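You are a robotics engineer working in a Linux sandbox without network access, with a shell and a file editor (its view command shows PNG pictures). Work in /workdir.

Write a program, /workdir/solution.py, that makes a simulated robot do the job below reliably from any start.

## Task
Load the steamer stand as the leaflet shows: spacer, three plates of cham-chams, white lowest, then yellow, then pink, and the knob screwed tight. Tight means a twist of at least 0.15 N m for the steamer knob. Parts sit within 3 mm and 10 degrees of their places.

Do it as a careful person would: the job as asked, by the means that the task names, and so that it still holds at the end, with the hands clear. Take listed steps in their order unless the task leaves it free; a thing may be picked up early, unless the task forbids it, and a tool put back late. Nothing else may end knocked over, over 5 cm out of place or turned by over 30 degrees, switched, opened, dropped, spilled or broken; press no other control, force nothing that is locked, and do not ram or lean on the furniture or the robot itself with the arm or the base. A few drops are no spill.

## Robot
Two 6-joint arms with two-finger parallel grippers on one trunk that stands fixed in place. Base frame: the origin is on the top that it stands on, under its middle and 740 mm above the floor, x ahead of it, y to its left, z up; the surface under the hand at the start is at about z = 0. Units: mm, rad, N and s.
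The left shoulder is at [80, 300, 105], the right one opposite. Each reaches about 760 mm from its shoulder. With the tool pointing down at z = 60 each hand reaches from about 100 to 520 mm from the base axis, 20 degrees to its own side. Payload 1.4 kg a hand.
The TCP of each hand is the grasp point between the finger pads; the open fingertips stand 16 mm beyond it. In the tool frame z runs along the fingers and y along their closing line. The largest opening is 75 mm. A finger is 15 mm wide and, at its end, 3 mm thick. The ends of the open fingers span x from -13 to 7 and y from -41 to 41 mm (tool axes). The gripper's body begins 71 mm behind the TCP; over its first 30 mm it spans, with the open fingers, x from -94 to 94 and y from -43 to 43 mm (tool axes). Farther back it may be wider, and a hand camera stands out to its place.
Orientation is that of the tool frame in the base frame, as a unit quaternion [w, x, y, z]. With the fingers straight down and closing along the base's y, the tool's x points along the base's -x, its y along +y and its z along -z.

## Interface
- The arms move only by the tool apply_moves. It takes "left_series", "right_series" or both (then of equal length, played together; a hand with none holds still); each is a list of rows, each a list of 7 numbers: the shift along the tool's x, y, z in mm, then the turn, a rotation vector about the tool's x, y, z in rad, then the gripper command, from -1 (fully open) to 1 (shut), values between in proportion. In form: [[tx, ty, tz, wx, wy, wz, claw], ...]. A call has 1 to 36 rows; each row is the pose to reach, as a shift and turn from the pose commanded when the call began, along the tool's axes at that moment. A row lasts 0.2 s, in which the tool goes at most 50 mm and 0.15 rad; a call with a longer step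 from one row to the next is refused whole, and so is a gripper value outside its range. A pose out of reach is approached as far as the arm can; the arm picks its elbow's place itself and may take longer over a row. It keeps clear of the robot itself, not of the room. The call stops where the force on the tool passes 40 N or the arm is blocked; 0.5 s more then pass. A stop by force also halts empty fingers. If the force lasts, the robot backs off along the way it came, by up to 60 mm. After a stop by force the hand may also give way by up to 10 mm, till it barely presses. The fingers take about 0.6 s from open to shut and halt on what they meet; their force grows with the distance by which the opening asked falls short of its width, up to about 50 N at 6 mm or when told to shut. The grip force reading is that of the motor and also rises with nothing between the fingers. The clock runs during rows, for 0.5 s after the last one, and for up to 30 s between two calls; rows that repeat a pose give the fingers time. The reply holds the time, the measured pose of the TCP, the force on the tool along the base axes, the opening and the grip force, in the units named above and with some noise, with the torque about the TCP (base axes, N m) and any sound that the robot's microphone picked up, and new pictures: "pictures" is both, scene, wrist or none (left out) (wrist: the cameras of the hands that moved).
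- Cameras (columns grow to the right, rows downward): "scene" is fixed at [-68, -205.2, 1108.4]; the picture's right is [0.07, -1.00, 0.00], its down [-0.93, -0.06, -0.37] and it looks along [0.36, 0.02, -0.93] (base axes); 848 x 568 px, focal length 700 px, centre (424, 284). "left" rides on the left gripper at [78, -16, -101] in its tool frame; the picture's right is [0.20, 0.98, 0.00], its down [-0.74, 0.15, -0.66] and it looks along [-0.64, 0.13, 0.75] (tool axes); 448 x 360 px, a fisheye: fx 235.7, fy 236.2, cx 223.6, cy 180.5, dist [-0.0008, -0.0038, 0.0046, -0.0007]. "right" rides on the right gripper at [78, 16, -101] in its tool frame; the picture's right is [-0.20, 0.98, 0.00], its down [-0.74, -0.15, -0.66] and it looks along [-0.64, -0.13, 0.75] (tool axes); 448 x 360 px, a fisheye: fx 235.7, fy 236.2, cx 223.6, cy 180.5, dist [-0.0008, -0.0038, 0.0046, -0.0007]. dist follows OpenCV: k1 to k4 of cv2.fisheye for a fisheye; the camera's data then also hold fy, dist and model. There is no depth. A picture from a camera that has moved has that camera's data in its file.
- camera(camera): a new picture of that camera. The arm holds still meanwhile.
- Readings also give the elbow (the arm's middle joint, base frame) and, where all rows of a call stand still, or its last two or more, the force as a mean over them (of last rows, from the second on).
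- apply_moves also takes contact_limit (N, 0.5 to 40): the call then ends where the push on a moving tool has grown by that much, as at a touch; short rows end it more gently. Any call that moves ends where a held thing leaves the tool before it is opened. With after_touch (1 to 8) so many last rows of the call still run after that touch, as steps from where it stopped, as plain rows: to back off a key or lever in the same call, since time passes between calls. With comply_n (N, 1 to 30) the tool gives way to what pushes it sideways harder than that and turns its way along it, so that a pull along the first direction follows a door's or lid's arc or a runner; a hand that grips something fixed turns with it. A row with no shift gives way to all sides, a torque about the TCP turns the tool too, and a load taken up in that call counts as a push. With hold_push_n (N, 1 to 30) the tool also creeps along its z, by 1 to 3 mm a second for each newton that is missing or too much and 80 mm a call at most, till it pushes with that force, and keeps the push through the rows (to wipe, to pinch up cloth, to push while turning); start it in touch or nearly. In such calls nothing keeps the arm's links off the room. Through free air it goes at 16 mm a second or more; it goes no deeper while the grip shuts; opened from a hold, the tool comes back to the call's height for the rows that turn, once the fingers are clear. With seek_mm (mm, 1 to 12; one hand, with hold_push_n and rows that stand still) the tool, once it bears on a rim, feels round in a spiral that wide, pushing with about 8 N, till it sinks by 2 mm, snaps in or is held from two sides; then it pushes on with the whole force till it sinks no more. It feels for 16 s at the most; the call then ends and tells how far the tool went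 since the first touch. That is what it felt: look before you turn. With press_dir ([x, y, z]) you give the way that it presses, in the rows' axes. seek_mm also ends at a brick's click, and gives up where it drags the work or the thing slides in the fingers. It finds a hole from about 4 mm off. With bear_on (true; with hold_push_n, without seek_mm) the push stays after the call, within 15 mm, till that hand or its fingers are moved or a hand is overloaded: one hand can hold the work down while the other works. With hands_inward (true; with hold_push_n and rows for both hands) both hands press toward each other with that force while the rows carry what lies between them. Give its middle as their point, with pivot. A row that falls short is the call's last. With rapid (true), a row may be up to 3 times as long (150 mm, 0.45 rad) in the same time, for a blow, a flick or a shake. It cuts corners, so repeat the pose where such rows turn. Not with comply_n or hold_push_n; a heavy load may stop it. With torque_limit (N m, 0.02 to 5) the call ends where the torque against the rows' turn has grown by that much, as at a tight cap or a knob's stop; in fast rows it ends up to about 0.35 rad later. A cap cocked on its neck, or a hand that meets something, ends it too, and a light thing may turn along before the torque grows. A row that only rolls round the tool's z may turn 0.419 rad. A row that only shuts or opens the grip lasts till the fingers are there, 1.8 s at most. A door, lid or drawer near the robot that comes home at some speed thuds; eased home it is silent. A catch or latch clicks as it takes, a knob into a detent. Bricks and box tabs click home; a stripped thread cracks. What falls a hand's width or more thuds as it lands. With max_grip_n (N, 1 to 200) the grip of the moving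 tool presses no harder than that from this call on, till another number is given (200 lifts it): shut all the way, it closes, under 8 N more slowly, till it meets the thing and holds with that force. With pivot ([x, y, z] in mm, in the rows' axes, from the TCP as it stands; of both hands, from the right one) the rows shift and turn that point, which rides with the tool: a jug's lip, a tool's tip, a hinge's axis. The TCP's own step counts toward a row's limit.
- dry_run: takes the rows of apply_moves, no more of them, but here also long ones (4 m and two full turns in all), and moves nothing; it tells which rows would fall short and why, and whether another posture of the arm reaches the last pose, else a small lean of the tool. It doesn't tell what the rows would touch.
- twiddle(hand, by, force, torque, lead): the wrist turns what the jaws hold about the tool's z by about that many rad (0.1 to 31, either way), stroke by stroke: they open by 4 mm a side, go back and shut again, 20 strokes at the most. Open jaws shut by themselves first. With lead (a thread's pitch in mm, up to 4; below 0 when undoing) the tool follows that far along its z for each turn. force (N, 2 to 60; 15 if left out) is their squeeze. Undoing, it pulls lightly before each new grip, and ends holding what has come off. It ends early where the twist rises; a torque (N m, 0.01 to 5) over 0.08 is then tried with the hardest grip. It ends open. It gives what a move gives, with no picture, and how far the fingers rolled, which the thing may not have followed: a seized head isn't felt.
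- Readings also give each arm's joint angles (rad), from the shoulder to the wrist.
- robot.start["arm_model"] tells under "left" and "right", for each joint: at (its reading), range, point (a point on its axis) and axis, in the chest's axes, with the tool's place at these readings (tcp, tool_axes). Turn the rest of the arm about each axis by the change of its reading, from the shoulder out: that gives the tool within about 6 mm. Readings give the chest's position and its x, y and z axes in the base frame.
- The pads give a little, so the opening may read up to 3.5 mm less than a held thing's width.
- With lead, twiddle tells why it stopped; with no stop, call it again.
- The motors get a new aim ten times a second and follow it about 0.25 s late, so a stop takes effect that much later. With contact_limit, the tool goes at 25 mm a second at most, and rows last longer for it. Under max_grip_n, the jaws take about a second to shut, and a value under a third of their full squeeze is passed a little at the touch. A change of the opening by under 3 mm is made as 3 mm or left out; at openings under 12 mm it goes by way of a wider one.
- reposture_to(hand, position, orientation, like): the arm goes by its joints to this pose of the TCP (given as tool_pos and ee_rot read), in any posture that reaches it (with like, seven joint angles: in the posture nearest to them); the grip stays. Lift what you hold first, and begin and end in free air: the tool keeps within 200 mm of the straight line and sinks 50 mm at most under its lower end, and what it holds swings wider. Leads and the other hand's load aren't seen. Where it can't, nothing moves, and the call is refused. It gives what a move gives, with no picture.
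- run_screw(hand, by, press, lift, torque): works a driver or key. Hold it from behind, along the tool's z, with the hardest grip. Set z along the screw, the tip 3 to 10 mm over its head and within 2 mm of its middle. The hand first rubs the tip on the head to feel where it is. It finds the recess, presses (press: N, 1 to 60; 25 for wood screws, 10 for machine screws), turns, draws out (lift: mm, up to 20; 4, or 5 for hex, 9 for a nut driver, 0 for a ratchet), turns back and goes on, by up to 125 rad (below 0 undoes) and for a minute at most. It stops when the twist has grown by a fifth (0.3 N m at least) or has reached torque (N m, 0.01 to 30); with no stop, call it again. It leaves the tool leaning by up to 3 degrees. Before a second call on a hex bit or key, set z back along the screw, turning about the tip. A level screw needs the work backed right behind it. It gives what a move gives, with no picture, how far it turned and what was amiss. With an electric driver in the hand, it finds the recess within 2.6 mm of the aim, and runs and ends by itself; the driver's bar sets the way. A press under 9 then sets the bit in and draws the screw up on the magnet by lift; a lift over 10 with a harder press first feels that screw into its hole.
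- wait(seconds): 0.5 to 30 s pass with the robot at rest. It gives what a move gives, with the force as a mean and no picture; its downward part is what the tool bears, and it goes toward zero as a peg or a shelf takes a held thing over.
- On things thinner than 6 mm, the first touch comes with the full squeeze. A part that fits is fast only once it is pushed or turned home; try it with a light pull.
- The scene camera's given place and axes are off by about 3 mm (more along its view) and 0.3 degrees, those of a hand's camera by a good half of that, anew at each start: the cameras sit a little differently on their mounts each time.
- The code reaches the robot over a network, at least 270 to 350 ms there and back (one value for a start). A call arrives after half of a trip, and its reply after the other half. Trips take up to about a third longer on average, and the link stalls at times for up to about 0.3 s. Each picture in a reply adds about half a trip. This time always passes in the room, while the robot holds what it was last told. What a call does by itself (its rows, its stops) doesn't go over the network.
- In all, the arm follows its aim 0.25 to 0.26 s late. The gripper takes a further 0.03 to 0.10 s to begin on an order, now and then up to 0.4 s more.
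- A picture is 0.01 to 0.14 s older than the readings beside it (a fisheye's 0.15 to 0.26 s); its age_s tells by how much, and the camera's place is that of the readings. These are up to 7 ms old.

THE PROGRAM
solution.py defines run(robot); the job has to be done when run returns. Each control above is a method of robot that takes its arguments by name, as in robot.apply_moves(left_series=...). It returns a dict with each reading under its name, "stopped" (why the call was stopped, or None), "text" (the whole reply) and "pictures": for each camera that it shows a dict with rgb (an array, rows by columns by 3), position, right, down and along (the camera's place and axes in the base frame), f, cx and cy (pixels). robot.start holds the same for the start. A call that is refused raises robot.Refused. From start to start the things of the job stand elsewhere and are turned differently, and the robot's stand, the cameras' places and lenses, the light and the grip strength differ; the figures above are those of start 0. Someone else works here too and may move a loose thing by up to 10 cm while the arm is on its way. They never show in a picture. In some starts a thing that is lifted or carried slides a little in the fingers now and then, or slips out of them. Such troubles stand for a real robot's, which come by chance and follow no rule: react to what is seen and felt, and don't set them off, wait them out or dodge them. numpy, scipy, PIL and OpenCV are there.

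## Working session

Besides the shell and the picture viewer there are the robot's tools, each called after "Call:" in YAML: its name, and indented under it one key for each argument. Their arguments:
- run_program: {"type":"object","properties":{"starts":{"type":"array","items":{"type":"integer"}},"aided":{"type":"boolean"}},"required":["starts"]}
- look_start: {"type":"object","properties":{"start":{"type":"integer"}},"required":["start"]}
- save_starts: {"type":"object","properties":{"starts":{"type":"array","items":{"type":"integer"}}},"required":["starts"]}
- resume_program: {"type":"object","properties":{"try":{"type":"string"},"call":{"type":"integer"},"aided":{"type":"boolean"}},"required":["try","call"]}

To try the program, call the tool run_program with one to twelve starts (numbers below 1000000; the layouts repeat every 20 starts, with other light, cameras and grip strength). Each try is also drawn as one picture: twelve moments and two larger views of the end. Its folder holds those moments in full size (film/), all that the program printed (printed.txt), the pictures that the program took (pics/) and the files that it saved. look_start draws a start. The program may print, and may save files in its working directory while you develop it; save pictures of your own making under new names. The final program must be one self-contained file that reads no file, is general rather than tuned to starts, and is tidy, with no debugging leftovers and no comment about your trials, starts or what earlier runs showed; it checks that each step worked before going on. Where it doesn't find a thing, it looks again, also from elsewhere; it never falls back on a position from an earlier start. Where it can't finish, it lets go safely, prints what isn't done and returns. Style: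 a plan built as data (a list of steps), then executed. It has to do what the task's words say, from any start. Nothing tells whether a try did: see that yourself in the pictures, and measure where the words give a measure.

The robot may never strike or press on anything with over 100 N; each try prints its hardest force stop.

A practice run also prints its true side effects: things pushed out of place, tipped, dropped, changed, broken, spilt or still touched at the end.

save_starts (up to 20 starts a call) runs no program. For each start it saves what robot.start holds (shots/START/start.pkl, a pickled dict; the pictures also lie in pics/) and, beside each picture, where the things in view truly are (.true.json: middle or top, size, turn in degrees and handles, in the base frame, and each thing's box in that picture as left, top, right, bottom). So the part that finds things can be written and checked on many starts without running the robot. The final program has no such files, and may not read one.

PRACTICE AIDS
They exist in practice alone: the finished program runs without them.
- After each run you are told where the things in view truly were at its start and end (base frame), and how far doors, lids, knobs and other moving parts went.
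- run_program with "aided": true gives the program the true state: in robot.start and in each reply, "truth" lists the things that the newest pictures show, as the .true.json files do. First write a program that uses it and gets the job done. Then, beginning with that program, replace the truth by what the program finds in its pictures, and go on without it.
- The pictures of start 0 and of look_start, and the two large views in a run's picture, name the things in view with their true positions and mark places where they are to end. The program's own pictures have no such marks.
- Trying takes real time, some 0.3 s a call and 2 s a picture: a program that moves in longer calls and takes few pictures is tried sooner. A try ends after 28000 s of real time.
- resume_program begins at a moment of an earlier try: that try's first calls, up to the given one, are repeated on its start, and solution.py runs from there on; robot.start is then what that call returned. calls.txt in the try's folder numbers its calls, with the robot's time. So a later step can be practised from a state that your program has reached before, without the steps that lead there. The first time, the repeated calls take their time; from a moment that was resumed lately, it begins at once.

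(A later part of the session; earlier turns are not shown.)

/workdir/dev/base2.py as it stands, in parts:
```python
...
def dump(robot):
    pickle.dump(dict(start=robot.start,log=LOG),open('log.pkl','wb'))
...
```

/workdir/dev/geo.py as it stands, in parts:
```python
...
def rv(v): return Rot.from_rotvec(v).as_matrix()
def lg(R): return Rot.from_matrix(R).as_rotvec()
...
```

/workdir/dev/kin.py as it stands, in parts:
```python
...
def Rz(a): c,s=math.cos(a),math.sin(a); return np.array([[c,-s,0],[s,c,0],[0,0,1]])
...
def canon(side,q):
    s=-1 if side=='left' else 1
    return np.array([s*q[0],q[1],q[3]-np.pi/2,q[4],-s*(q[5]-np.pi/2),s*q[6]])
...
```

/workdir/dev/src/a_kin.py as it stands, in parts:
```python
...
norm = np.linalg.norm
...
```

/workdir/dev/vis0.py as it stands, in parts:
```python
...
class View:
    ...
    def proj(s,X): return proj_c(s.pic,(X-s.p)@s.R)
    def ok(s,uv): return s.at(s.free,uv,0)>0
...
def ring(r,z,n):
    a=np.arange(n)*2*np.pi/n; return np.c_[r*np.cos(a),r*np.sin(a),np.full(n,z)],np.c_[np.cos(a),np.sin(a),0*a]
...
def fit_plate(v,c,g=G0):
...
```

```bash
cd /workdir; ls; ls dev dev/src runs; cat dev/src/a_kin.py
```

```text
dev
pics
runs
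shots
solution.py
start0
dev:
__pycache__
base0.py
base1.py
base2.py
cal11.pkl
e1.py
e2.py
e3.py
e4.py
geo.py
kin.py
mont.py
src
t1.py
t10.py
t11.py
t2.py
t3.py
t4.py
t5.py
t6.py
t7.py
t8.py
t9.py
v
vis0.py

dev/src:
a_kin.py

runs:
002_start4
003_start11
004_start12
005_start11
006_start5
006_start6
import itertools
import math

import cv2
import numpy as np
from scipy.ndimage import map_coordinates
from scipy.optimize import least_squares
from scipy.spatial.transform import Rotation

rad = math.radians
norm = np.linalg.norm
UP = np.array([0.0, 0.0, 1.0])


# ---------------------------------------------------------------- poses

def rot(vector):
    return cv2.Rodrigues(np.asarray(vector, float))[0]


def rotvec(matrix):
    return Rotation.from_matrix(matrix).as_rotvec()


def pose(position=(0, 0, 0), axes=np.eye(3)):
    T = np.eye(4)
    T[:3, :3], T[:3, 3] = axes, position
    return T


def inverse(T):
    return pose(-T[:3, :3].T @ T[:3, 3], T[:3, :3].T)


def carry(T, points):
    return np.asarray(points, float) @ T[:3, :3].T + T[:3, 3]


def shifted(T, by):
    return pose(T[:3, 3] + by, T[:3, :3])


def upright(position, yaw=0.0):
    return pose(position, rot(UP * yaw))


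def turned(T, point, vector):
    """T turned by a rotation vector about a point."""
    R = rot(vector)
    return pose(point + R @ (T[:3, 3] - point), R @ T[:3, :3])


def between(A, B, share):
    turn = rotvec(B[:3, :3] @ A[:3, :3].T)
    return pose(A[:3, 3] + share * (B[:3, 3] - A[:3, 3]), rot(turn * share) @ A[:3, :3])


def yaw_of(T):
    return math.atan2(T[1, 0], T[0, 0])


def lean_of(T):
    return math.acos(min(1.0, T[2, 2]))


def wrap(angle, period=2 * math.pi):
    return (angle + period / 2) % period - period / 2


def flat(angle):
    return np.array([math.cos(angle), math.sin(angle), 0.0])


def gap(a, b):
    return math.hypot(a[0] - b[0], a[1] - b[1])


def hand_axes(heading, tilt, bank=0.0):
    """Fingers down, tipped toward `heading` by `tilt`; the closing line dips by `bank`."""
    return rot(UP * heading) @ rot([bank, 0, 0]) @ rot([0, -tilt, 0]) @ np.diag([-1.0, 1.0, -1.0])


# ---------------------------------------------------------------- the arm's geometry

FOOT = {"left": np.array([60.0, 300.0, 105.0]), "right": np.array([60.0, -300.0, 105.0])}
LINKS = np.array([[20, 0, 0], [0, 0, 264], [245, 0, 60], [73.9, 0, 0], [0, 0, 0], [166.4, 0, -44]])
AXES = np.array([[0, 0, 1], [0, 1, 0], [0, 1, 0], [0, 1, 0], [0, 0, 1], [1, 0, 0]], float)
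FLANGE = np.array([[0, 0, 1], [0, 1, 0], [-1, 0, 0]], float)
LOWEST = np.array([-2.5, -1.45, -1.02, -1.49, -1.49, -2.02])
HIGHEST = np.array([2.5, 2.0, 1.40, 1.515, 1.49, 2.02])


def chain(side, q):
    """The tool's pose, and each joint's place and axis."""
    p, R, places, axes = FOOT[side], np.eye(3), [], []
    for axis, link, angle in zip(AXES, LINKS, q):
        places.append(p)
        axes.append(R @ axis)
        R = R @ rot(axis * angle)
        p = p + R @ link
    return pose(p, R @ FLANGE), np.array(places), np.array(axes)


def joints_for(side, T):
    """Joint angles with the elbow up, or None where the arm is too short."""
    wrist = T[:3, 3] - LINKS[5, 0] * T[:3, 2] + LINKS[5, 2] * T[:3, 0] - FOOT[side]
    swing = math.atan2(wrist[1], wrist[0])
    M = rot(-UP * swing) @ T[:3, :3] @ FLANGE.T
    pitch = wrap(math.atan2(-M[2, 0], M[0, 0]) - math.pi / 2) + math.pi / 2
    out = math.hypot(wrist[0], wrist[1]) - LINKS[0, 0] - LINKS[3, 0] * math.cos(pitch)
    high = wrist[2] + LINKS[3, 0] * math.sin(pitch)
    upper, fore, span = LINKS[1, 2], norm(LINKS[2]), math.hypot(out, high)
    if not 30 < span < upper + fore:
        return None
    shoulder = math.atan2(out, high) - math.acos((upper**2 + span**2 - fore**2) / (2 * upper * span))
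    elbow = (math.pi - math.acos((upper**2 + fore**2 - span**2) / (2 * upper * fore))
             - math.atan2(LINKS[2, 0], LINKS[2, 2]))
    return np.array([swing, shoulder, elbow, pitch - shoulder - elbow,
                     math.asin(np.clip(M[1, 0], -1, 1)), math.atan2(-M[1, 2], M[1, 1])])


def gravity_torques(side, q, load):
    """What each joint bears (N m), with `load` kg at the tool."""
    T, places, axes = chain(side, q)
    masses = np.array([0, 1.47, 0.98, 0.47, 0.40, 0.55, load])
    centres = np.array([places[0], (places[1] + places[2]) / 2, (places[2] + places[3]) / 2,
                        0.3 * places[3] + 0.7 * places[4], places[4] + 15 * T[:3, 2],
                        places[4] + 85 * T[:3, 2] + 4 * T[:3, 0], T[:3, 3]])
    beyond = np.cumsum(masses[::-1])[::-1][:6, None]
    moment = np.cumsum((masses[:, None] * centres)[::-1], axis=0)[::-1][:6] - beyond * places
    return 9.81e-3 * (axes[:, 1] * moment[:, 0] - axes[:, 0] * moment[:, 1])
```

```bash
cd /workdir; cat dev/base2.py dev/e4.py dev/geo.py dev/mont.py
```

```text
import pickle
np.set_printoptions(suppress=True,precision=2,linewidth=200)
LOG=[]
def read_joints(side,r):
    a=r[side+'_joint angles']; s=-1 if side=='left' else 1
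    return np.array([s*a[0],a[1],a[3]-np.pi/2,a[4],-s*(a[5]-np.pi/2),s*a[6]])
def read_pose(side,r):
    w,x,y,z=r[side+'_ee_rot']; return pose(r[side+'_tool_pos'],Rotation.from_quat([x,y,z,w]).as_matrix())
def okq(q,m=0): return q is not None and (q>LOWEST+m).all() and (q<HIGHEST-m).all()
class Arm0:
    def __init__(s,robot,side):
        s.r=robot; s.side=side; s.last=robot.start; s.T=read_pose(side,robot.start); s.g=-1
    def jpath(s,T):
        a=joints_for(s.side,s.T); b=joints_for(s.side,T)
        n=int(max(1,np.abs(b-a).sum()/.2,norm(T[:3,3]-s.T[:3,3])/30))+1
        while True:
            P=[chain(s.side,a+(b-a)*k/n)[0] for k in range(n+1)]
            if all(norm(x[:3,3]-y[:3,3])<40 and norm(rotvec(x[:3,:3].T@y[:3,:3]))<.14 for x,y in zip(P,P[1:])): return P[1:]
            n+=2
    def line(s,T,v=20):
        n=int(max(norm(T[:3,3]-s.T[:3,3])/v,norm(rotvec(T[:3,:3].T@s.T[:3,:3]))/.12))+1
        return [between(s.T,T,k/n) for k in range(1,n+1)]
    def play(s,P,g=None,hold=1,tag='',quiet=True,**kw):
        if g is not None: s.g=g
        P=P+[P[-1]]*hold
        while P:
            c,P=P[:36],P[36:]; I=inverse(s.T)
            rows=[[*map(float,(I@x)[:3,3]),*map(float,rotvec((I@x)[:3,:3])),float(s.g)] for x in c]
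            k2=dict(kw)
            if P: k2.pop('pictures',None)
            r=s.last=s.r.apply_moves(**{s.side+'_series':rows},**k2); s.T=c[-1]
            extra=[x for x in r['text'].split('\n') if not x.startswith(('left_','right_','chest','time','left joints','right joints','truth','pictures','stops so'))]
            LOG.append(dict(side=s.side,T=s.T.copy(),r=r,tag=tag,path=c))
            M=read_pose(s.side,r)
            if not quiet or extra: print(len(LOG),tag,s.side,'t',r['time'],'cmd',s.T[:3,3],'err',M[:3,3]-s.T[:3,3],np.degrees(rotvec(M[:3,:3]@s.T[:3,:3].T)),'F',r.get(s.side+'_mean force',r[s.side+'_wrist_force']),'op',r[s.side+'_opening'],r[s.side+'_gripper_force'],extra)
            if r['stopped'] or 'out of reach' in r['text']: s.T=M; break
        return r
    def cam(s,tag='',c=None):
        r=s.r.camera(camera=c or s.side); LOG.append(dict(side=s.side,r={**s.last,**r},tag=tag,cam=True)); return r
def dump(robot):
    pickle.dump(dict(start=robot.start,log=LOG),open('log.pkl','wb'))
def things(robot,name): return [t for t in robot.start['truth'] if t['name']==name]
def run(robot):
    L=Arm0(robot,'left'); rng=np.random.default_rng(0)
    plates=[np.array(t['centre']) for t in things(robot,'steamer plate')]
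    stand=np.array(things(robot,'steamer stand')[0]['centre'])
    body=np.array([[0,0,16],[85,-16,-110],[40,-8,-110],[-94,60,-50],[-94,-60,-50],[0,70,-50],[0,-70,-50],[0,40,16],[0,-40,16],[-44,0,-55],[0,0,-55],[-94,0,-55],[-44,60,-50],[-44,-60,-50],[0,45,-20],[0,-45,-20]])
    def clear(T):
        X=carry(T,body)
        return all((x[2]>58 and (gap(x,stand)>45 or x[2]>185) and (x[0]<640 if x[1]>200 else x[0]<540) and gap(x,FOOT['left'])>110) for x in X)
    def tryview(c,dist,tilts,yaws,dip,tag):
        az=math.atan2(c[1]-300,c[0]-60)
        R=hand_axes(az+rad(rng.uniform(-yaws,yaws)),rad(rng.uniform(*tilts)))
        d=rot(R@np.array([.13,1,0])*rng.uniform(*dip))@R@np.array([-.64,.13,.75])
        T=pose(c-d*rng.uniform(*dist)-R@np.array([78,-16,-101]),R)
        if not okq(joints_for('left',T),.03) or not clear(T): return 0
        P=L.jpath(T)
        if not all(clear(x) for x in P): return 0
        L.play(P,hold=2,tag=tag); L.cam(tag); return 1
    try:
        L.play(L.jpath(pose([330,300,215],hand_axes(0,rad(30)))))
        for c,n,a in [(plates[0],14,((140,300),(-5,35),100,(.05,.4))),(plates[2],14,((140,300),(-5,45),100,(.05,.4))),(plates[1],8,((140,300),(-5,45),100,(.05,.4)))]:
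            k=0
            for _ in range(5000):
                k+=tryview(c,*a,'plate')
                if k>=n: break
        L.play(L.jpath(pose([330,300,215],hand_axes(0,rad(30)))))
        for z,n,a in [(70,8,((180,260),(10,35),70,(.0,.4))),(160,12,((70,130),(8,35),70,(.0,.6)))]:
            k=0
            for _ in range(20000):
                k+=tryview(np.r_[stand[:2],z],*a,'stand')
                if k>=n: break
    finally:
        dump(robot)
import numpy as np, cv2, pickle, math
from scipy.spatial.transform import Rotation as Rot
np.set_printoptions(suppress=True,precision=2,linewidth=200)
def quat(q): return Rot.from_quat([q[1],q[2],q[3],q[0]]).as_matrix()
def rv(v): return Rot.from_rotvec(v).as_matrix()
def lg(R): return Rot.from_matrix(R).as_rotvec()
def camR(p):
    R=np.array([p['right'],p['down'],p['along']]).T
    u,_,vt=np.linalg.svd(R); return u@vt
def proj_c(p,X):
    X=np.asarray(X,float)
    if p.get('model')=='fisheye':
        r=np.hypot(X[...,0],X[...,1])+1e-9; th=np.arctan2(r,X[...,2]); k=p['dist']; t2=th*th
        td=th*(1+t2*(k[0]+t2*(k[1]+t2*(k[2]+t2*k[3]))))
        return np.stack([p['cx']+p['f']*td*X[...,0]/r,p['cy']+p['fy']*td*X[...,1]/r],-1)
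    return np.stack([p['cx']+p['f']*X[...,0]/X[...,2],p['cy']+p['f']*X[...,1]/X[...,2]],-1)
def proj(p,X): return proj_c(p,(np.asarray(X,float)-p['position'])@camR(p))
def sample(img,uv):
    return cv2.remap(img,uv[...,0].astype('float32'),uv[...,1].astype('float32'),cv2.INTER_CUBIC)
import sys
from PIL import Image, ImageDraw
import numpy as np
def mont(files,out='/workdir/dev/v/a.png',cols=3,k=1.3,gamma=0.7,crop=None):
    ims=[]
    for f in files:
        im=Image.open(f).convert('RGB') if isinstance(f,str) else Image.fromarray(f)
        if im.width==448: im=im.rotate(180)
        if crop: im=im.crop(crop)
        im=Image.fromarray((255*(np.asarray(im)/255.)**gamma).astype('uint8'))
        im=im.resize((int(im.width*k),int(im.height*k)),Image.BICUBIC)
        if isinstance(f,str): ImageDraw.Draw(im).text((3,3),f.split('/')[-1],fill=(255,255,0))
        ims.append(im)
    w=max(i.width for i in ims);h=max(i.height for i in ims)
    M=Image.new('RGB',(w*min(cols,len(ims)),h*((len(ims)+cols-1)//cols)))
    for i,im in enumerate(ims): M.paste(im,((i%cols)*w,(i//cols)*h))
    M.save(out)
if __name__=='__main__':
    import argparse
    a=argparse.ArgumentParser(); a.add_argument('f',nargs='+'); a.add_argument('-c',type=int,default=3); a.add_argument('-k',type=float,default=1.3); a.add_argument('-g',type=float,default=.7); a.add_argument('-x',type=int,nargs=4); a.add_argument('-o',default='/workdir/dev/v/a.png')
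    a=a.parse_args(); mont(a.f,a.o,a.c,a.k,a.g,a.x)
```

```bash
cd /workdir; cat dev/vis0.py dev/t9.py dev/t10.py
```

```text
from kin import *
from scipy.optimize import least_squares
from scipy.ndimage import map_coordinates
FINGER=np.array([(8,-1,17),(-8,-1,17),(8,4,17),(9,7,-5),(9,30,-50),(9,0,-55),(-90,1,-48),(-90,30,-48)],float)
class View:
    def __init__(s,r,side,pic=None):
        p=s.pic=pic or r['pictures'][side]; s.side=side
        s.R=camR(p); s.p=np.array(p['position']); s.rgb=p['rgb']
        f=s.rgb.astype('float32'); s.img=cv2.GaussianBlur(f,(0,0),.6)
        L=np.log(cv2.GaussianBlur(f,(0,0),1.0)+6)
        s.green=L[...,1]-.5*(L[...,0]+L[...,2])
        s.lum=np.log(f.mean(2)+8)
        h,w=f.shape[:2]; m=np.ones((h,w),'uint8')
        if side!='scene':
            Rt=quat(r[side+'_ee_rot']); s.mp=Rt.T@(s.p-r[side+'_tool_pos']); s.mR=Rt.T@s.R; o=r[side+'_opening']
            shapes=[(FINGER+[0,o/2,0])*[1,g,1] for g in (1,-1)]+[np.array([(x,y,z) for x in (-90,9) for y in (-o/2-32,o/2+32) for z in (-46,-140)])]
            for X in shapes:
                t=np.linspace(0,1,8)[:,None,None,None]; X=(X[:,None]*t+X[None]*(1-t)).reshape(-1,3)
                cv2.fillConvexPoly(m,cv2.convexHull(proj_c(p,(X-s.mp)@s.mR).astype('int32')),0)
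            yy,xx=np.mgrid[:h,:w]; m[np.hypot(xx-p['cx'],yy-p['cy'])>245]=0
        s.free=cv2.erode(m,np.ones((7,7),'uint8'),borderValue=0)
    def proj(s,X): return proj_c(s.pic,(X-s.p)@s.R)
    def ok(s,uv): return s.at(s.free,uv,0)>0
    def at(s,im,uv,order=1): return map_coordinates(im,[uv[...,1],uv[...,0]],order=order,mode='nearest')
def ring(r,z,n):
    a=np.arange(n)*2*np.pi/n; return np.c_[r*np.cos(a),r*np.sin(a),np.full(n,z)],np.c_[np.cos(a),np.sin(a),0*a]
def place(x,X): return X@rv(x[3:6]).T+x[:3]
def normals(v,x,X,N):
    T=np.cross([0,0,1],N); uv=v.proj(place(x,X)); t=v.proj(place(x,X+T*.1))-uv; n=np.c_[t[:,1],-t[:,0]]; n/=np.linalg.norm(n,axis=1)[:,None]
    return uv,n*np.sign(((v.proj(place(x,X+N*.1))-uv)*n).sum(1))[:,None]
def edges(v,im,uv,n,w,sign):
    s=np.arange(-w,w+.1,.5); S=uv[:,None]+n[:,None]*s[None,:,None]
    g=sign*(v.at(im,S+n[:,None]*.5)-v.at(im,S-n[:,None]*.5))
    k=g[:,1:-1].argmax(1)+1; i=np.arange(len(k)); a,b,c=g[i,k-1],g[i,k],g[i,k+1]
    good=(b>=a)&(b>=c)&v.ok(S[i,k]); d=np.clip(.5*(a-c)/np.minimum(a-2*b+c,-1e-9),-1,1)
    return uv+n*(s[k]+.5*d)[:,None],b*good
def spots(v,uv,w):
    dog=cv2.GaussianBlur(v.lum,(0,0),1.8)-cv2.GaussianBlur(v.lum,(0,0),.8)
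    s=np.arange(-w,w+.01,.125); G=np.stack(np.meshgrid(s,s),-1).reshape(-1,2)
    S=uv[:,None]+G; val=v.at(dog,S,3); k=val.argmax(1); i=np.arange(len(k))
    return S[i,k],val[i,k]*(np.abs(G[k]).max(1)<w-.1)*v.ok(uv)
def dots(g):
    D=np.array([(g[0]+g[1]*i,g[2]*j,g[3]) for i in range(-2,3) for j in (-1,1)])
    return np.vstack([D@Rz(k*np.pi/2).T for k in range(4)])
def square(h,z,n=5):
    t=np.linspace(-.6,.6,n)*h; X=np.c_[t*0+h,t,t*0+z]; N=np.c_[t*0+1,t*0,t*0]
    return np.vstack([X@Rz(k*np.pi/2).T for k in range(4)]),np.vstack([N@Rz(k*np.pi/2).T for k in range(4)])
G0=np.array([46,7.9,4.5,1.,8.,4.5])
def fit_plate(v,c,g=G0):
    X,N=ring(80,g[4],120); x=np.r_[c[0],c[1],0,0,0,0.]
    uv,n=normals(v,x,X[::2],N[::2])
    H=np.array([(a,b,z) for a in np.arange(-30,31,3) for b in np.arange(-30,31,3) for z in range(-15,16,5)],float)
    U=v.proj(place(x,X[::2])[None]+H[:,None]); ok=v.ok(U)
    sc=(np.clip(v.at(v.green,U+3*n)-v.at(v.green,U-3*n),-.2,.2)*ok).sum(1)/(ok.sum(1)+8)
    x[:3]+=H[sc.argmax()]; x0=x.copy(); B=v.img[...,2]
    for w in (7,4,2.5):
        uv,n=normals(v,x,X,N); E,s=edges(v,np.log(B+10) if w>3 else B,uv,n,w,-1); k=s>(.03 if w>3 else 2)
        if k.sum()<30: return None
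        x=least_squares(lambda x:np.r_[((v.proj(place(x,X[k]))-E[k])*n[k]).sum(1),x[3:5]*8,x[5]*100],x,loss='cauchy',f_scale=max(.4,w/6),x_scale=[1,1,1,.01,.01,.01]).x
    dog=cv2.GaussianBlur(v.lum,(0,0),1.8)-cv2.GaussianBlur(v.lum,(0,0),.8); D=dots(g)
    A=np.radians(np.arange(0,90,.5)); sh=np.array([(a,b) for a in np.arange(-3,3.1,1) for b in np.arange(-3,3.1,1)])
    U=v.proj(place(x,np.array([D@Rz(a).T for a in A])))[:,None]+sh[None,:,None]
    sc=(np.clip(v.at(dog,U),-.05,.04)*v.ok(U)).mean(2); i,j=np.unravel_index(sc.argmax(),sc.shape)
    x[3:]=lg(rv(x[3:])@Rz(A[i])); off=sh[j]; SX,SN=square(g[5],40)
    for it,w in enumerate((2,1.5,1.25)):
        P,ps=spots(v,v.proj(place(x,D))+off*(it==0),w); kd=ps>.008
        uv,n=normals(v,x,X,N); E,s=edges(v,B,uv,n,2.5,-1); k=s>2
        uv,sn=normals(v,x,SX,SN); SE,ss=edges(v,v.img[...,1],uv,sn,3,1); ks=(ss>8)&(it>0)
        def res(x,g=g):
            return np.r_[((v.proj(place(x,ring(80,g[4],120)[0][k]))-E[k])*n[k]).sum(1),(v.proj(place(x,dots(g)[kd]))-P[kd]).ravel(),((v.proj(place(x,square(g[5],40)[0][ks]))-SE[ks])*sn[ks]).sum(1)]
        x=least_squares(res,x,loss='cauchy',f_scale=.4,x_scale=[1,1,1,.01,.01,.01]).x
    return dict(x=x,res=res,n=(k.sum(),kd.sum(),ks.sum()),score=sc.max(),rms=np.median(np.abs(res(x))))
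from vis0 import *
import sys
d=pickle.load(open(f'../runs/005_start11/log.pkl','rb'))
PL=[(273,293,-87),(518,485,9),(528,250,-87)]
g=np.array([45.85,7.98,4.5,3.2,10.2,4.2])
F=[]; prev=None
for i,l in enumerate(d['log']):
    r=l['r']; q=canon('left',r['left_joint angles']); dq=q-prev if prev is not None else q*0; prev=q
    if not r.get('pictures'): continue
    v=View(r,'left')
    for j,c in enumerate(PL):
        if np.linalg.norm(v.p-[c[0],c[1],0])>330 or v.ok(v.proj(ring(80,8,40)[0]+[c[0],c[1],0])).mean()<.55: continue
        f=fit_plate(v,c,g)
        if f is None or f['n'][1]<16 or f['n'][2]<10: continue
        R=rv(f['x'][3:]); k=round((math.degrees(math.atan2(R[1,0],R[0,0]))-c[2])/90); R=R@Rz(-k*np.pi/2)
        F.append(dict(i=i,j=j,R=v.R.T@R,t=v.R.T@(f['x'][:3]-v.p),q=q,dq=dq,cR=v.R,cp=v.p,mp=v.mp,mR=v.mR,F=r['left_wrist_force']))
pickle.dump(F,open('cal11.pkl','wb')); print(len(F))
from vis0 import *
F=pickle.load(open('cal11.pkl','rb'))
PL=np.array([(273,293,-87),(518,485,9),(528,250,-87)],float)
mp=np.mean([f['mp'] for f in F],0); mR=Rot.from_matrix([f['mR'] for f in F]).mean().as_matrix()
def tau(side,q):
    p,R,P,A=chain(side,q)
    C=[(1,1.47,(P[1]+P[2])/2),(2,.98,(P[2]+P[3])/2),(3,.47,P[4]*.7+P[3]*.3),(4,.40,P[4]+R[:,2]*15),(5,.55,P[4]+R[:,2]*85+R[:,0]*4)]
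    return np.array([sum(A[j]@np.cross(c-P[j],[0,0,-9.81*m]) for i,m,c in C if i>=j) for j in range(6)])/1000
for f in F:
    Rr=f['cR']@mR.T; f['q0']=f['q']; p0,R0=fk('left',f['q']); f['lp']=R0.T@(f['cp']-p0); f['lR']=R0.T@f['cR']; f['tau']=tau('left',f['q0'])
F=[f for f in F if f['i'] not in (53,57,48)]
def run(feat,Fs,show=False):
  nf=len(feat(Fs[0]))
  def res(z):
    o=[]
    for f in Fs:
        q=f['q0']+np.radians((z[12:].reshape(nf,6)*np.array(feat(f))).sum(0)); p,R=fk('left',q)
        pc=p+R@(f['lp']+z[:3]); Rc=R@rv(np.radians(z[3:6]))@f['lR']
        c=PL[f['j']]+(z[6:9] if f['j']==0 else z[9:12])
        o.append(np.r_[pc+Rc@f['t']-[c[0],c[1],0],4*np.degrees(lg(Rc@f['R']@Rz(math.radians(c[2])).T))])
    return np.r_[np.ravel(o),z[:3]/3,z[3:6]*2,z[6:12],z[12:]*.02]
  z=least_squares(res,np.zeros(12+6*nf),loss='soft_l1').x; r=res(z)[:6*len(Fs)].reshape(-1,6)/[1,1,1,4,4,4]
  print('rms',np.sqrt((r**2).mean(0)),'mount',z[:6],'pl',z[6:12]); print(z[12:].reshape(nf,6))
  if show:
    for f,x in zip(Fs,r): print('%2d'%f['i'],f['j'],np.degrees(f['q0']).round(0),f['tau'],x,np.sign(f['dq']).astype(int))
one=np.ones(6); Fs=[f for f in F if f['i']<=60]
if __name__=='__main__':
  run(lambda f:[one],Fs)
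  run(lambda f:[one,f['tau']],Fs)
  run(lambda f:[one,f['tau'],np.tanh(f['tau']/.05)*[0,0,0,1,1,1]],Fs)
  run(lambda f:[one,f['tau'],np.sign(f['dq'])],Fs)
  run(lambda f:[one,f['tau'],f['q0']],Fs)
  run(lambda f:[one,f['tau'],np.sign(f['dq']),np.tanh(f['tau']/.05)*[0,0,0,1,1,1]],Fs,True)
```

```bash
cd /workdir/dev; cat kin.py; cat > t12.py <<'E'
from vis0 import *
import sys
TR={5:[(229,271,-91),(471,510,52),(453,276,-89)],6:[(262,272,-32),(419,518,-91),(530,283,-138)]}
g=np.array([45.85,7.98,4.5,3.2,10.2,4.2])
for st in (5,6):
  d=pickle.load(open(f'../runs/006_start{st}/log.pkl','rb')); PL=TR[st]
  F=[]; 
  for i,l in enumerate(d['log']):
    r=l['r']
    if not l.get('cam'): last=l; continue
    q=canon('left',r['left_joint angles'])
    v=View(r,'left')
    for j,c in enumerate(PL):
        if np.linalg.norm(v.p-[c[0],c[1],0])>330 or v.ok(v.proj(ring(80,8,40)[0]+[c[0],c[1],0])).mean()<.55: continue
        f=fit_plate(v,c,g)
        if f is None or f['n'][1]<16 or f['n'][2]<10: continue
        R=rv(f['x'][3:]); k=round((math.degrees(math.atan2(R[1,0],R[0,0]))-c[2])/90); R=R@Rz(-k*np.pi/2)
        F.append(dict(i=i,j=j,R=v.R.T@R,t=v.R.T@(f['x'][:3]-v.p),q=q,cR=v.R,cp=v.p,mp=v.mp,mR=v.mR,F=r['left_wrist_force'],path=last['path'],rms=f['rms']))
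        print(i,j,f['x'][:3]-[c[0],c[1],0],np.degrees(lg(R@Rz(-math.radians(c[2])))),f['n'],round(f['rms'],2),v.mp)
  pickle.dump(F,open(f'cal{st}.pkl','wb')); print(len(F))
E
python3 t12.py
```

```text
from geo import *
DOWN=np.diag([-1.,1.,-1.])
def Rx(a): c,s=math.cos(a),math.sin(a); return np.array([[1,0,0],[0,c,-s],[0,s,c]])
def Ry(a): c,s=math.cos(a),math.sin(a); return np.array([[c,0,s],[0,1,0],[-s,0,c]])
def Rz(a): c,s=math.cos(a),math.sin(a); return np.array([[c,-s,0],[s,c,0],[0,0,1]])
def ori(yaw,tilt=0.0): return Rz(math.radians(yaw))@Ry(-math.radians(tilt))@DOWN
FOOT={'left':np.array([60.,300,105]),'right':np.array([60.,-300,105])}
TOOL=np.array([[0,0,1.],[0,1,0],[-1,0,0]])
LINKS=np.array([[20,0,0],[0,0,264.],[245,0,60],[73.9,0,0],[0,0,0],[166.4,0,-44]])
AX=np.array([[0,0,1.],[0,1,0],[0,1,0],[0,1,0],[0,0,1],[1,0,0]])
ROT=[Rz,Ry,Ry,Ry,Rz,Rx]
LO=np.array([-2.58,-1.536,-1.536,-1.536,-1.536,-2.059]); HI=np.array([2.58,2.059,1.483,1.536,1.536,2.059])
def canon(side,q):
    s=-1 if side=='left' else 1
    return np.array([s*q[0],q[1],q[3]-np.pi/2,q[4],-s*(q[5]-np.pi/2),s*q[6]])
def chain(side,q):
    p=FOOT[side].copy(); R=np.eye(3); P=[];A=[]
    for i in range(6):
        P.append(p); A.append(R@AX[i]); R=R@ROT[i](q[i]); p=p+R@LINKS[i]
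    return p,R@TOOL,np.array(P),np.array(A)
def fk(side,q): return chain(side,q)[:2]
def ik(side,p,R):
    w=p-166.4*R[:,2]-44*R[:,0]-FOOT[side]
    az=math.atan2(w[1],w[0]); M=Rz(-az)@R@TOOL.T
    pitch=math.atan2(-M[2,0],M[0,0]); q5=math.asin(np.clip(M[1,0],-1,1)); q6=math.atan2(-M[1,2],M[1,1])
    if pitch<-np.pi/2: pitch+=2*np.pi
    r=math.hypot(w[0],w[1])-20-73.9*math.cos(pitch); h=w[2]+73.9*math.sin(pitch)
    a,b=264.,math.hypot(245,60); d=math.hypot(r,h)
    if d>=a+b or d<20: return None
    q2=math.atan2(r,h)-math.acos((a*a+d*d-b*b)/(2*a*d))
    q3=math.pi-math.acos((a*a+b*b-d*d)/(2*a*b))-math.atan2(245,60)
    return np.array([az,q2,q3,pitch-q2-q3,q5,q6])
def margin(side,p,R):
    q=ik(side,np.array(p,float),R)
    if q is None: return -1
    lo=LO.copy(); lo[2]=-1.0
    return min((q-lo).min(),(HI-q).min())
2 0 [ 5.39 -0.31 -0.75] [ 0.92 -3.42  0.55] (np.int64(113), np.int64(40), np.int64(20)) 0.14 [  78.46  -15.57 -100.66]
4 0 [ 7.37 -4.38  3.84] [ 0.21 -3.78  0.49] (np.int64(109), np.int64(39), np.int64(20)) 0.13 [  78.55  -15.34 -100.78]
6 0 [ 5.29 -0.86  2.39] [ 0.84 -3.81  0.91] (np.int64(92), np.int64(39), np.int64(20)) 0.12 [  78.51  -15.49 -100.98]
8 0 [ 3.84 -8.05  1.99] [ 0.14 -3.87  0.49] (np.int64(92), np.int64(25), np.int64(20)) 0.12 [  77.52  -15.2  -100.72]
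10 0 [ 4.82 -0.72  2.34] [ 1.31 -3.76  0.78] (np.int64(98), np.int64(32), np.int64(20)) 0.1 [  77.74  -14.69 -100.73]
14 0 [ 6.51 -4.78  2.9 ] [ 0.4  -3.38  0.88] (np.int64(92), np.int64(25), np.int64(20)) 0.12 [  77.92  -15.05 -100.82]
16 0 [  5.53 -12.11   2.86] [-0.68 -3.63  0.59] (np.int64(104), np.int64(21), np.int64(20)) 0.12 [  77.86  -15.07 -100.67]
18 0 [ 6.02 -1.62  1.83] [ 0.57 -3.82  0.81] (np.int64(95), np.int64(40), np.int64(20)) 0.12 [  78.46  -15.45 -101.  ]
20 0 [ 5.01 -0.84  0.91] [ 0.77 -3.6   0.78] (np.int64(104), np.int64(40), np.int64(20)) 0.12 [  78.59  -15.56 -100.85]
22 0 [ 7.83 -4.33  4.13] [ 0.31 -3.89  0.64] (np.int64(102), np.int64(40), np.int64(20)) 0.12 [  78.4   -15.27 -100.75]
24 0 [ 3.84  2.46 -0.13] [ 1.38 -3.38  0.81] (np.int64(103), np.int64(38), np.int64(20)) 0.11 [  78.12  -15.45 -100.92]
26 0 [  0.45 -19.93   1.96] [-2.19 -3.21  0.75] (np.int64(97), np.int64(23), np.int64(20)) 0.13 [  78.11  -15.44 -101.05]
28 0 [4.12 1.3  2.09] [ 1.74 -3.78  0.82] (np.int64(94), np.int64(28), np.int64(20)) 0.1 [  77.58  -15.06 -101.02]
30 2 [ 7.79 -3.68 11.55] [ 0.09 -4.24  0.93] (np.int64(86), np.int64(30), np.int64(20)) 0.12 [  78.76  -15.58 -100.81]
32 2 [ 4.78  0.9  10.54] [ 0.46 -4.21  1.28] (np.int64(93), np.int64(28), np.int64(20)) 0.12 [  79.43  -16.19 -100.67]
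34 2 [6.28 0.92 2.94] [ 0.66 -4.24  1.22] (np.int64(101), np.int64(39), np.int64(20)) 0.1 [  78.32  -15.61 -100.49]
36 2 [ 7.    3.76 17.65] [ 0.72 -4.08  1.2 ] (np.int64(119), np.int64(27), np.int64(20)) 0.11 [  78.44  -15.92 -101.62]
38 2 [ 5.6  -1.95  1.19] [ 0.3  -4.07  0.75] (np.int64(102), np.int64(40), np.int64(20)) 0.12 [  78.32  -16.82 -100.82]
40 2 [  7.88 -10.36  10.63] [-0.97 -4.54  1.17] (np.int64(111), np.int64(20), np.int64(18)) 0.13 [  78.39  -15.58 -101.14]
42 2 [ 8.97 -2.71 13.4 ] [-0.08 -4.34  1.21] (np.int64(103), np.int64(28), np.int64(20)) 0.12 [  78.86  -15.6  -101.64]
44 2 [10.39  1.7   8.63] [ 0.53 -4.11  1.05] (np.int64(105), np.int64(33), np.int64(20)) 0.13 [  78.67  -16.42 -101.25]
46 2 [8.44 9.03 5.12] [ 1.21 -3.84  1.01] (np.int64(115), np.int64(26), np.int64(20)) 0.12 [  77.95  -16.78 -101.11]
48 0 [  9.58  -6.62 -12.96] [ 0.33 -4.2   0.67] (np.int64(74), np.int64(27), np.int64(20)) 0.11 [  77.64  -14.59 -100.7 ]
48 2 [ 6.79 -3.11  2.87] [ 0.31 -4.17  0.88] (np.int64(96), np.int64(33), np.int64(20)) 0.12 [  77.64  -14.59 -100.7 ]
50 2 [10.19  1.34  4.98] [ 0.49 -4.04  1.06] (np.int64(120), np.int64(40), np.int64(20)) 0.12 [  78.8   -16.71 -101.38]
52 0 [ 10.42  -6.82 -12.97] [ 0.4  -4.08  0.47] (np.int64(107), np.int64(32), np.int64(20)) 0.12 [  77.95  -15.06 -100.64]
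52 2 [ 7.97 -3.82  3.28] [ 0.22 -4.22  0.97] (np.int64(101), np.int64(31), np.int64(20)) 0.12 [  77.95  -15.06 -100.64]
54 2 [ 3.11  6.78 15.35] [ 1.37 -3.97  1.03] (np.int64(85), np.int64(16), np.int64(14)) 0.13 [  78.48  -16.58 -101.29]
56 2 [9.69 3.15 4.56] [ 0.67 -4.08  0.75] (np.int64(116), np.int64(30), np.int64(20)) 0.12 [  78.17  -17.34 -101.13]
58 1 [ 4.71 12.85  9.98] [ 2.76 -3.83  1.13] (np.int64(93), np.int64(28), np.int64(20)) 0.1 [  78.08  -15.29 -100.52]
60 1 [ 5.9  11.2   9.73] [ 2.79 -3.95  0.87] (np.int64(112), np.int64(36), np.int64(20)) 0.11 [  78.08  -14.74 -101.05]
62 1 [-6.78 22.2   3.37] [ 4.08 -1.9   0.5 ] (np.int64(100), np.int64(25), np.int64(20)) 0.12 [  78.15  -16.69 -101.18]
64 1 [ 1.28 10.82 14.98] [ 2.86 -3.88  1.12] (np.int64(102), np.int64(32), np.int64(20)) 0.13 [  78.29  -15.02 -101.47]
66 1 [ 1.33  7.19 15.81] [ 2.37 -4.31  1.08] (np.int64(109), np.int64(23), np.int64(19)) 0.15 [  78.37  -14.96 -101.39]
68 1 [ 1.34  9.91 12.99] [ 2.49 -4.24  1.29] (np.int64(104), np.int64(32), np.int64(20)) 0.13 [  77.96  -15.18 -101.22]
70 1 [ 3.62 13.99  9.97] [ 2.76 -3.71  1.06] (np.int64(92), np.int64(22), np.int64(20)) 0.1 [  78.65  -15.21 -100.77]
72 1 [ 5.07  5.32 11.05] [ 2.16 -4.28  0.86] (np.int64(72), np.int64(29), np.int64(19)) 0.17 [  77.79  -14.79 -100.62]
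85 0 [  1.23 -26.04  -7.31] [-2.85 -2.95  1.12] (np.int64(76), np.int64(18), np.int64(20)) 0.12 [  78.98  -16.16 -101.12]
38
2 0 [4.99 3.19 6.12] [ 2.21  1.14 -2.88] (np.int64(117), np.int64(27), np.int64(20)) 0.13 [  78.1   -17.14 -101.15]
4 0 [1.77 3.39 2.42] [ 1.79  1.16 -2.57] (np.int64(95), np.int64(34), np.int64(20)) 0.12 [  78.3   -17.11 -101.04]
6 0 [1.48 5.38 1.55] [ 2.23  1.09 -2.12] (np.int64(106), np.int64(36), np.int64(17)) 0.12 [  77.34  -17.12 -101.05]
8 0 [-2.39  4.15  0.08] [ 1.14  1.28 -2.77] (np.int64(109), np.int64(40), np.int64(20)) 0.11 [  77.61  -17.44 -100.69]
10 0 [4.63 1.35 1.13] [ 1.42  0.62 -2.91] (np.int64(90), np.int64(39), np.int64(20)) 0.12 [  76.7   -16.27 -100.85]
12 0 [1.01 0.88 0.11] [ 1.57  0.81 -2.71] (np.int64(105), np.int64(40), np.int64(20)) 0.12 [  76.76  -15.23 -100.73]
14 0 [0.5  4.74 1.02] [ 1.21  1.1  -3.03] (np.int64(120), np.int64(40), np.int64(20)) 0.1 [  76.71  -17.16 -101.3 ]
16 0 [3.93 1.23 1.09] [ 1.51  0.76 -3.  ] (np.int64(97), np.int64(38), np.int64(20)) 0.13 [  76.81  -16.43 -101.01]
18 0 [-2.36  4.83  0.03] [ 1.37  1.24 -2.77] (np.int64(118), np.int64(38), np.int64(20)) 0.11 [  78.12  -17.15 -101.13]
20 0 [-2.2   4.65 -0.01] [ 1.67  1.48 -2.62] (np.int64(96), np.int64(38), np.int64(20)) 0.12 [  78.14  -17.52 -100.98]
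22 0 [4.88 2.63 5.39] [ 1.93  1.05 -2.91] (np.int64(90), np.int64(27), np.int64(20)) 0.12 [  78.21  -17.02 -101.35]
24 0 [5.31 2.52 4.83] [ 1.55  1.   -2.74] (np.int64(75), np.int64(27), np.int64(20)) 0.15 [  78.42  -17.04 -101.21]
26 0 [-0.03  3.21  1.45] [ 1.63  1.26 -2.76] (np.int64(88), np.int64(39), np.int64(20)) 0.12 [  78.38  -17.11 -100.86]
28 0 [4.16 3.35 0.92] [ 1.56  0.66 -2.57] (np.int64(89), np.int64(38), np.int64(20)) 0.12 [  76.72  -16.29 -100.86]
30 2 [ 4.3   2.71 -2.56] [ 2.65  0.19 -1.08] (np.int64(108), np.int64(36), np.int64(20)) 0.12 [  77.15  -16.9  -100.15]
32 2 [ 0.19  0.06 -4.48] [ 2.07  0.3  -2.14] (np.int64(120), np.int64(24), np.int64(20)) 0.11 [  76.89  -15.91 -100.43]
34 2 [ 1.28  2.08 -0.23] [ 2.27  0.92 -2.34] (np.int64(117), np.int64(35), np.int64(20)) 0.12 [  77.03  -17.19 -100.66]
36 2 [0.04 2.86 0.39] [ 2.31  1.18 -2.25] (np.int64(119), np.int64(32), np.int64(19)) 0.09 [  77.46  -17.   -100.73]
38 2 [ 0.94  0.73 -1.27] [ 1.74  0.84 -2.45] (np.int64(90), np.int64(39), np.int64(19)) 0.12 [  76.78  -16.91 -100.8 ]
40 2 [ 2.2   0.72 -1.28] [ 2.75  0.75 -1.47] (np.int64(110), np.int64(31), np.int64(19)) 0.13 [  77.22  -17.05 -100.71]
42 2 [-0.15  2.26 -0.28] [ 1.95  1.01 -2.61] (np.int64(107), np.int64(36), np.int64(20)) 0.1 [  77.61  -16.94 -100.92]
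44 2 [ 1.17  0.21 -0.49] [ 1.49  0.86 -2.69] (np.int64(81), np.int64(32), np.int64(20)) 0.13 [  77.05  -17.16 -100.96]
46 2 [ 2.61  1.03 -1.94] [ 2.19  0.4  -2.13] (np.int64(105), np.int64(38), np.int64(20)) 0.1 [  76.6   -16.61 -100.27]
48 2 [0.89 1.5  0.38] [ 2.45  1.17 -2.03] (np.int64(105), np.int64(33), np.int64(19)) 0.12 [  77.06  -17.56 -100.96]
50 2 [ 1.74  3.37 -0.99] [ 2.38  0.89 -1.91] (np.int64(108), np.int64(38), np.int64(19)) 0.11 [  77.28  -17.15 -100.59]
52 2 [ 2.8   0.71 -0.55] [ 2.85  0.85 -1.22] (np.int64(113), np.int64(16), np.int64(11)) 0.16 [  77.29  -16.75 -100.27]
54 2 [ 3.23  2.6  -2.34] [ 2.54  0.5  -1.56] (np.int64(116), np.int64(37), np.int64(19)) 0.11 [  76.95  -16.51 -100.53]
56 2 [-1.04  4.34  0.46] [ 2.06  1.18 -2.55] (np.int64(119), np.int64(37), np.int64(19)) 0.11 [  77.82  -17.49 -101.1 ]
58 1 [-1.88  0.45 -1.28] [ 2.07  2.11 -2.  ] (np.int64(92), np.int64(29), np.int64(16)) 0.13 [  77.38  -16.95 -100.96]
60 1 [-4.66  0.26  1.01] [ 1.43  2.07 -2.73] (np.int64(106), np.int64(38), np.int64(20)) 0.11 [  78.77  -16.65 -100.82]
62 1 [-1.2   2.09  0.48] [ 1.58  1.66 -2.45] (np.int64(101), np.int64(38), np.int64(20)) 0.11 [  76.9   -16.99 -100.52]
64 1 [-1.03  0.3   0.16] [ 1.56  1.46 -2.51] (np.int64(110), np.int64(40), np.int64(20)) 0.1 [  76.89  -16.29 -100.74]
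66 1 [-5.71 -0.33  1.56] [ 1.37  2.37 -2.67] (np.int64(119), np.int64(40), np.int64(20)) 0.12 [  78.84  -16.41 -101.34]
68 1 [-6.4   1.94  0.1 ] [ 1.62  2.24 -2.34] (np.int64(98), np.int64(38), np.int64(20)) 0.11 [  78.29  -17.14 -101.21]
70 1 [-0.24  0.74  2.76] [ 2.02  2.27 -2.12] (np.int64(81), np.int64(28), np.int64(20)) 0.13 [  78.1   -17.05 -101.4 ]
72 1 [-1.46 -1.32  0.01] [ 1.4   1.82 -2.59] (np.int64(98), np.int64(40), np.int64(20)) 0.09 [  76.37  -15.92 -100.9 ]
75 0 [16.64  2.55  8.55] [ 1.71 -0.24 -2.4 ] (np.int64(84), np.int64(31), np.int64(20)) 0.1 [  76.64  -16.85 -100.61]
77 0 [15.64  2.2   9.13] [ 1.79 -0.23 -2.07] (np.int64(71), np.int64(25), np.int64(20)) 0.11 [  76.9   -16.76 -100.43]
89 0 [16.53  4.77  8.14] [ 1.59 -0.13 -2.35] (np.int64(74), np.int64(28), np.int64(20)) 0.12 [  76.68  -16.45 -100.78]
39
```

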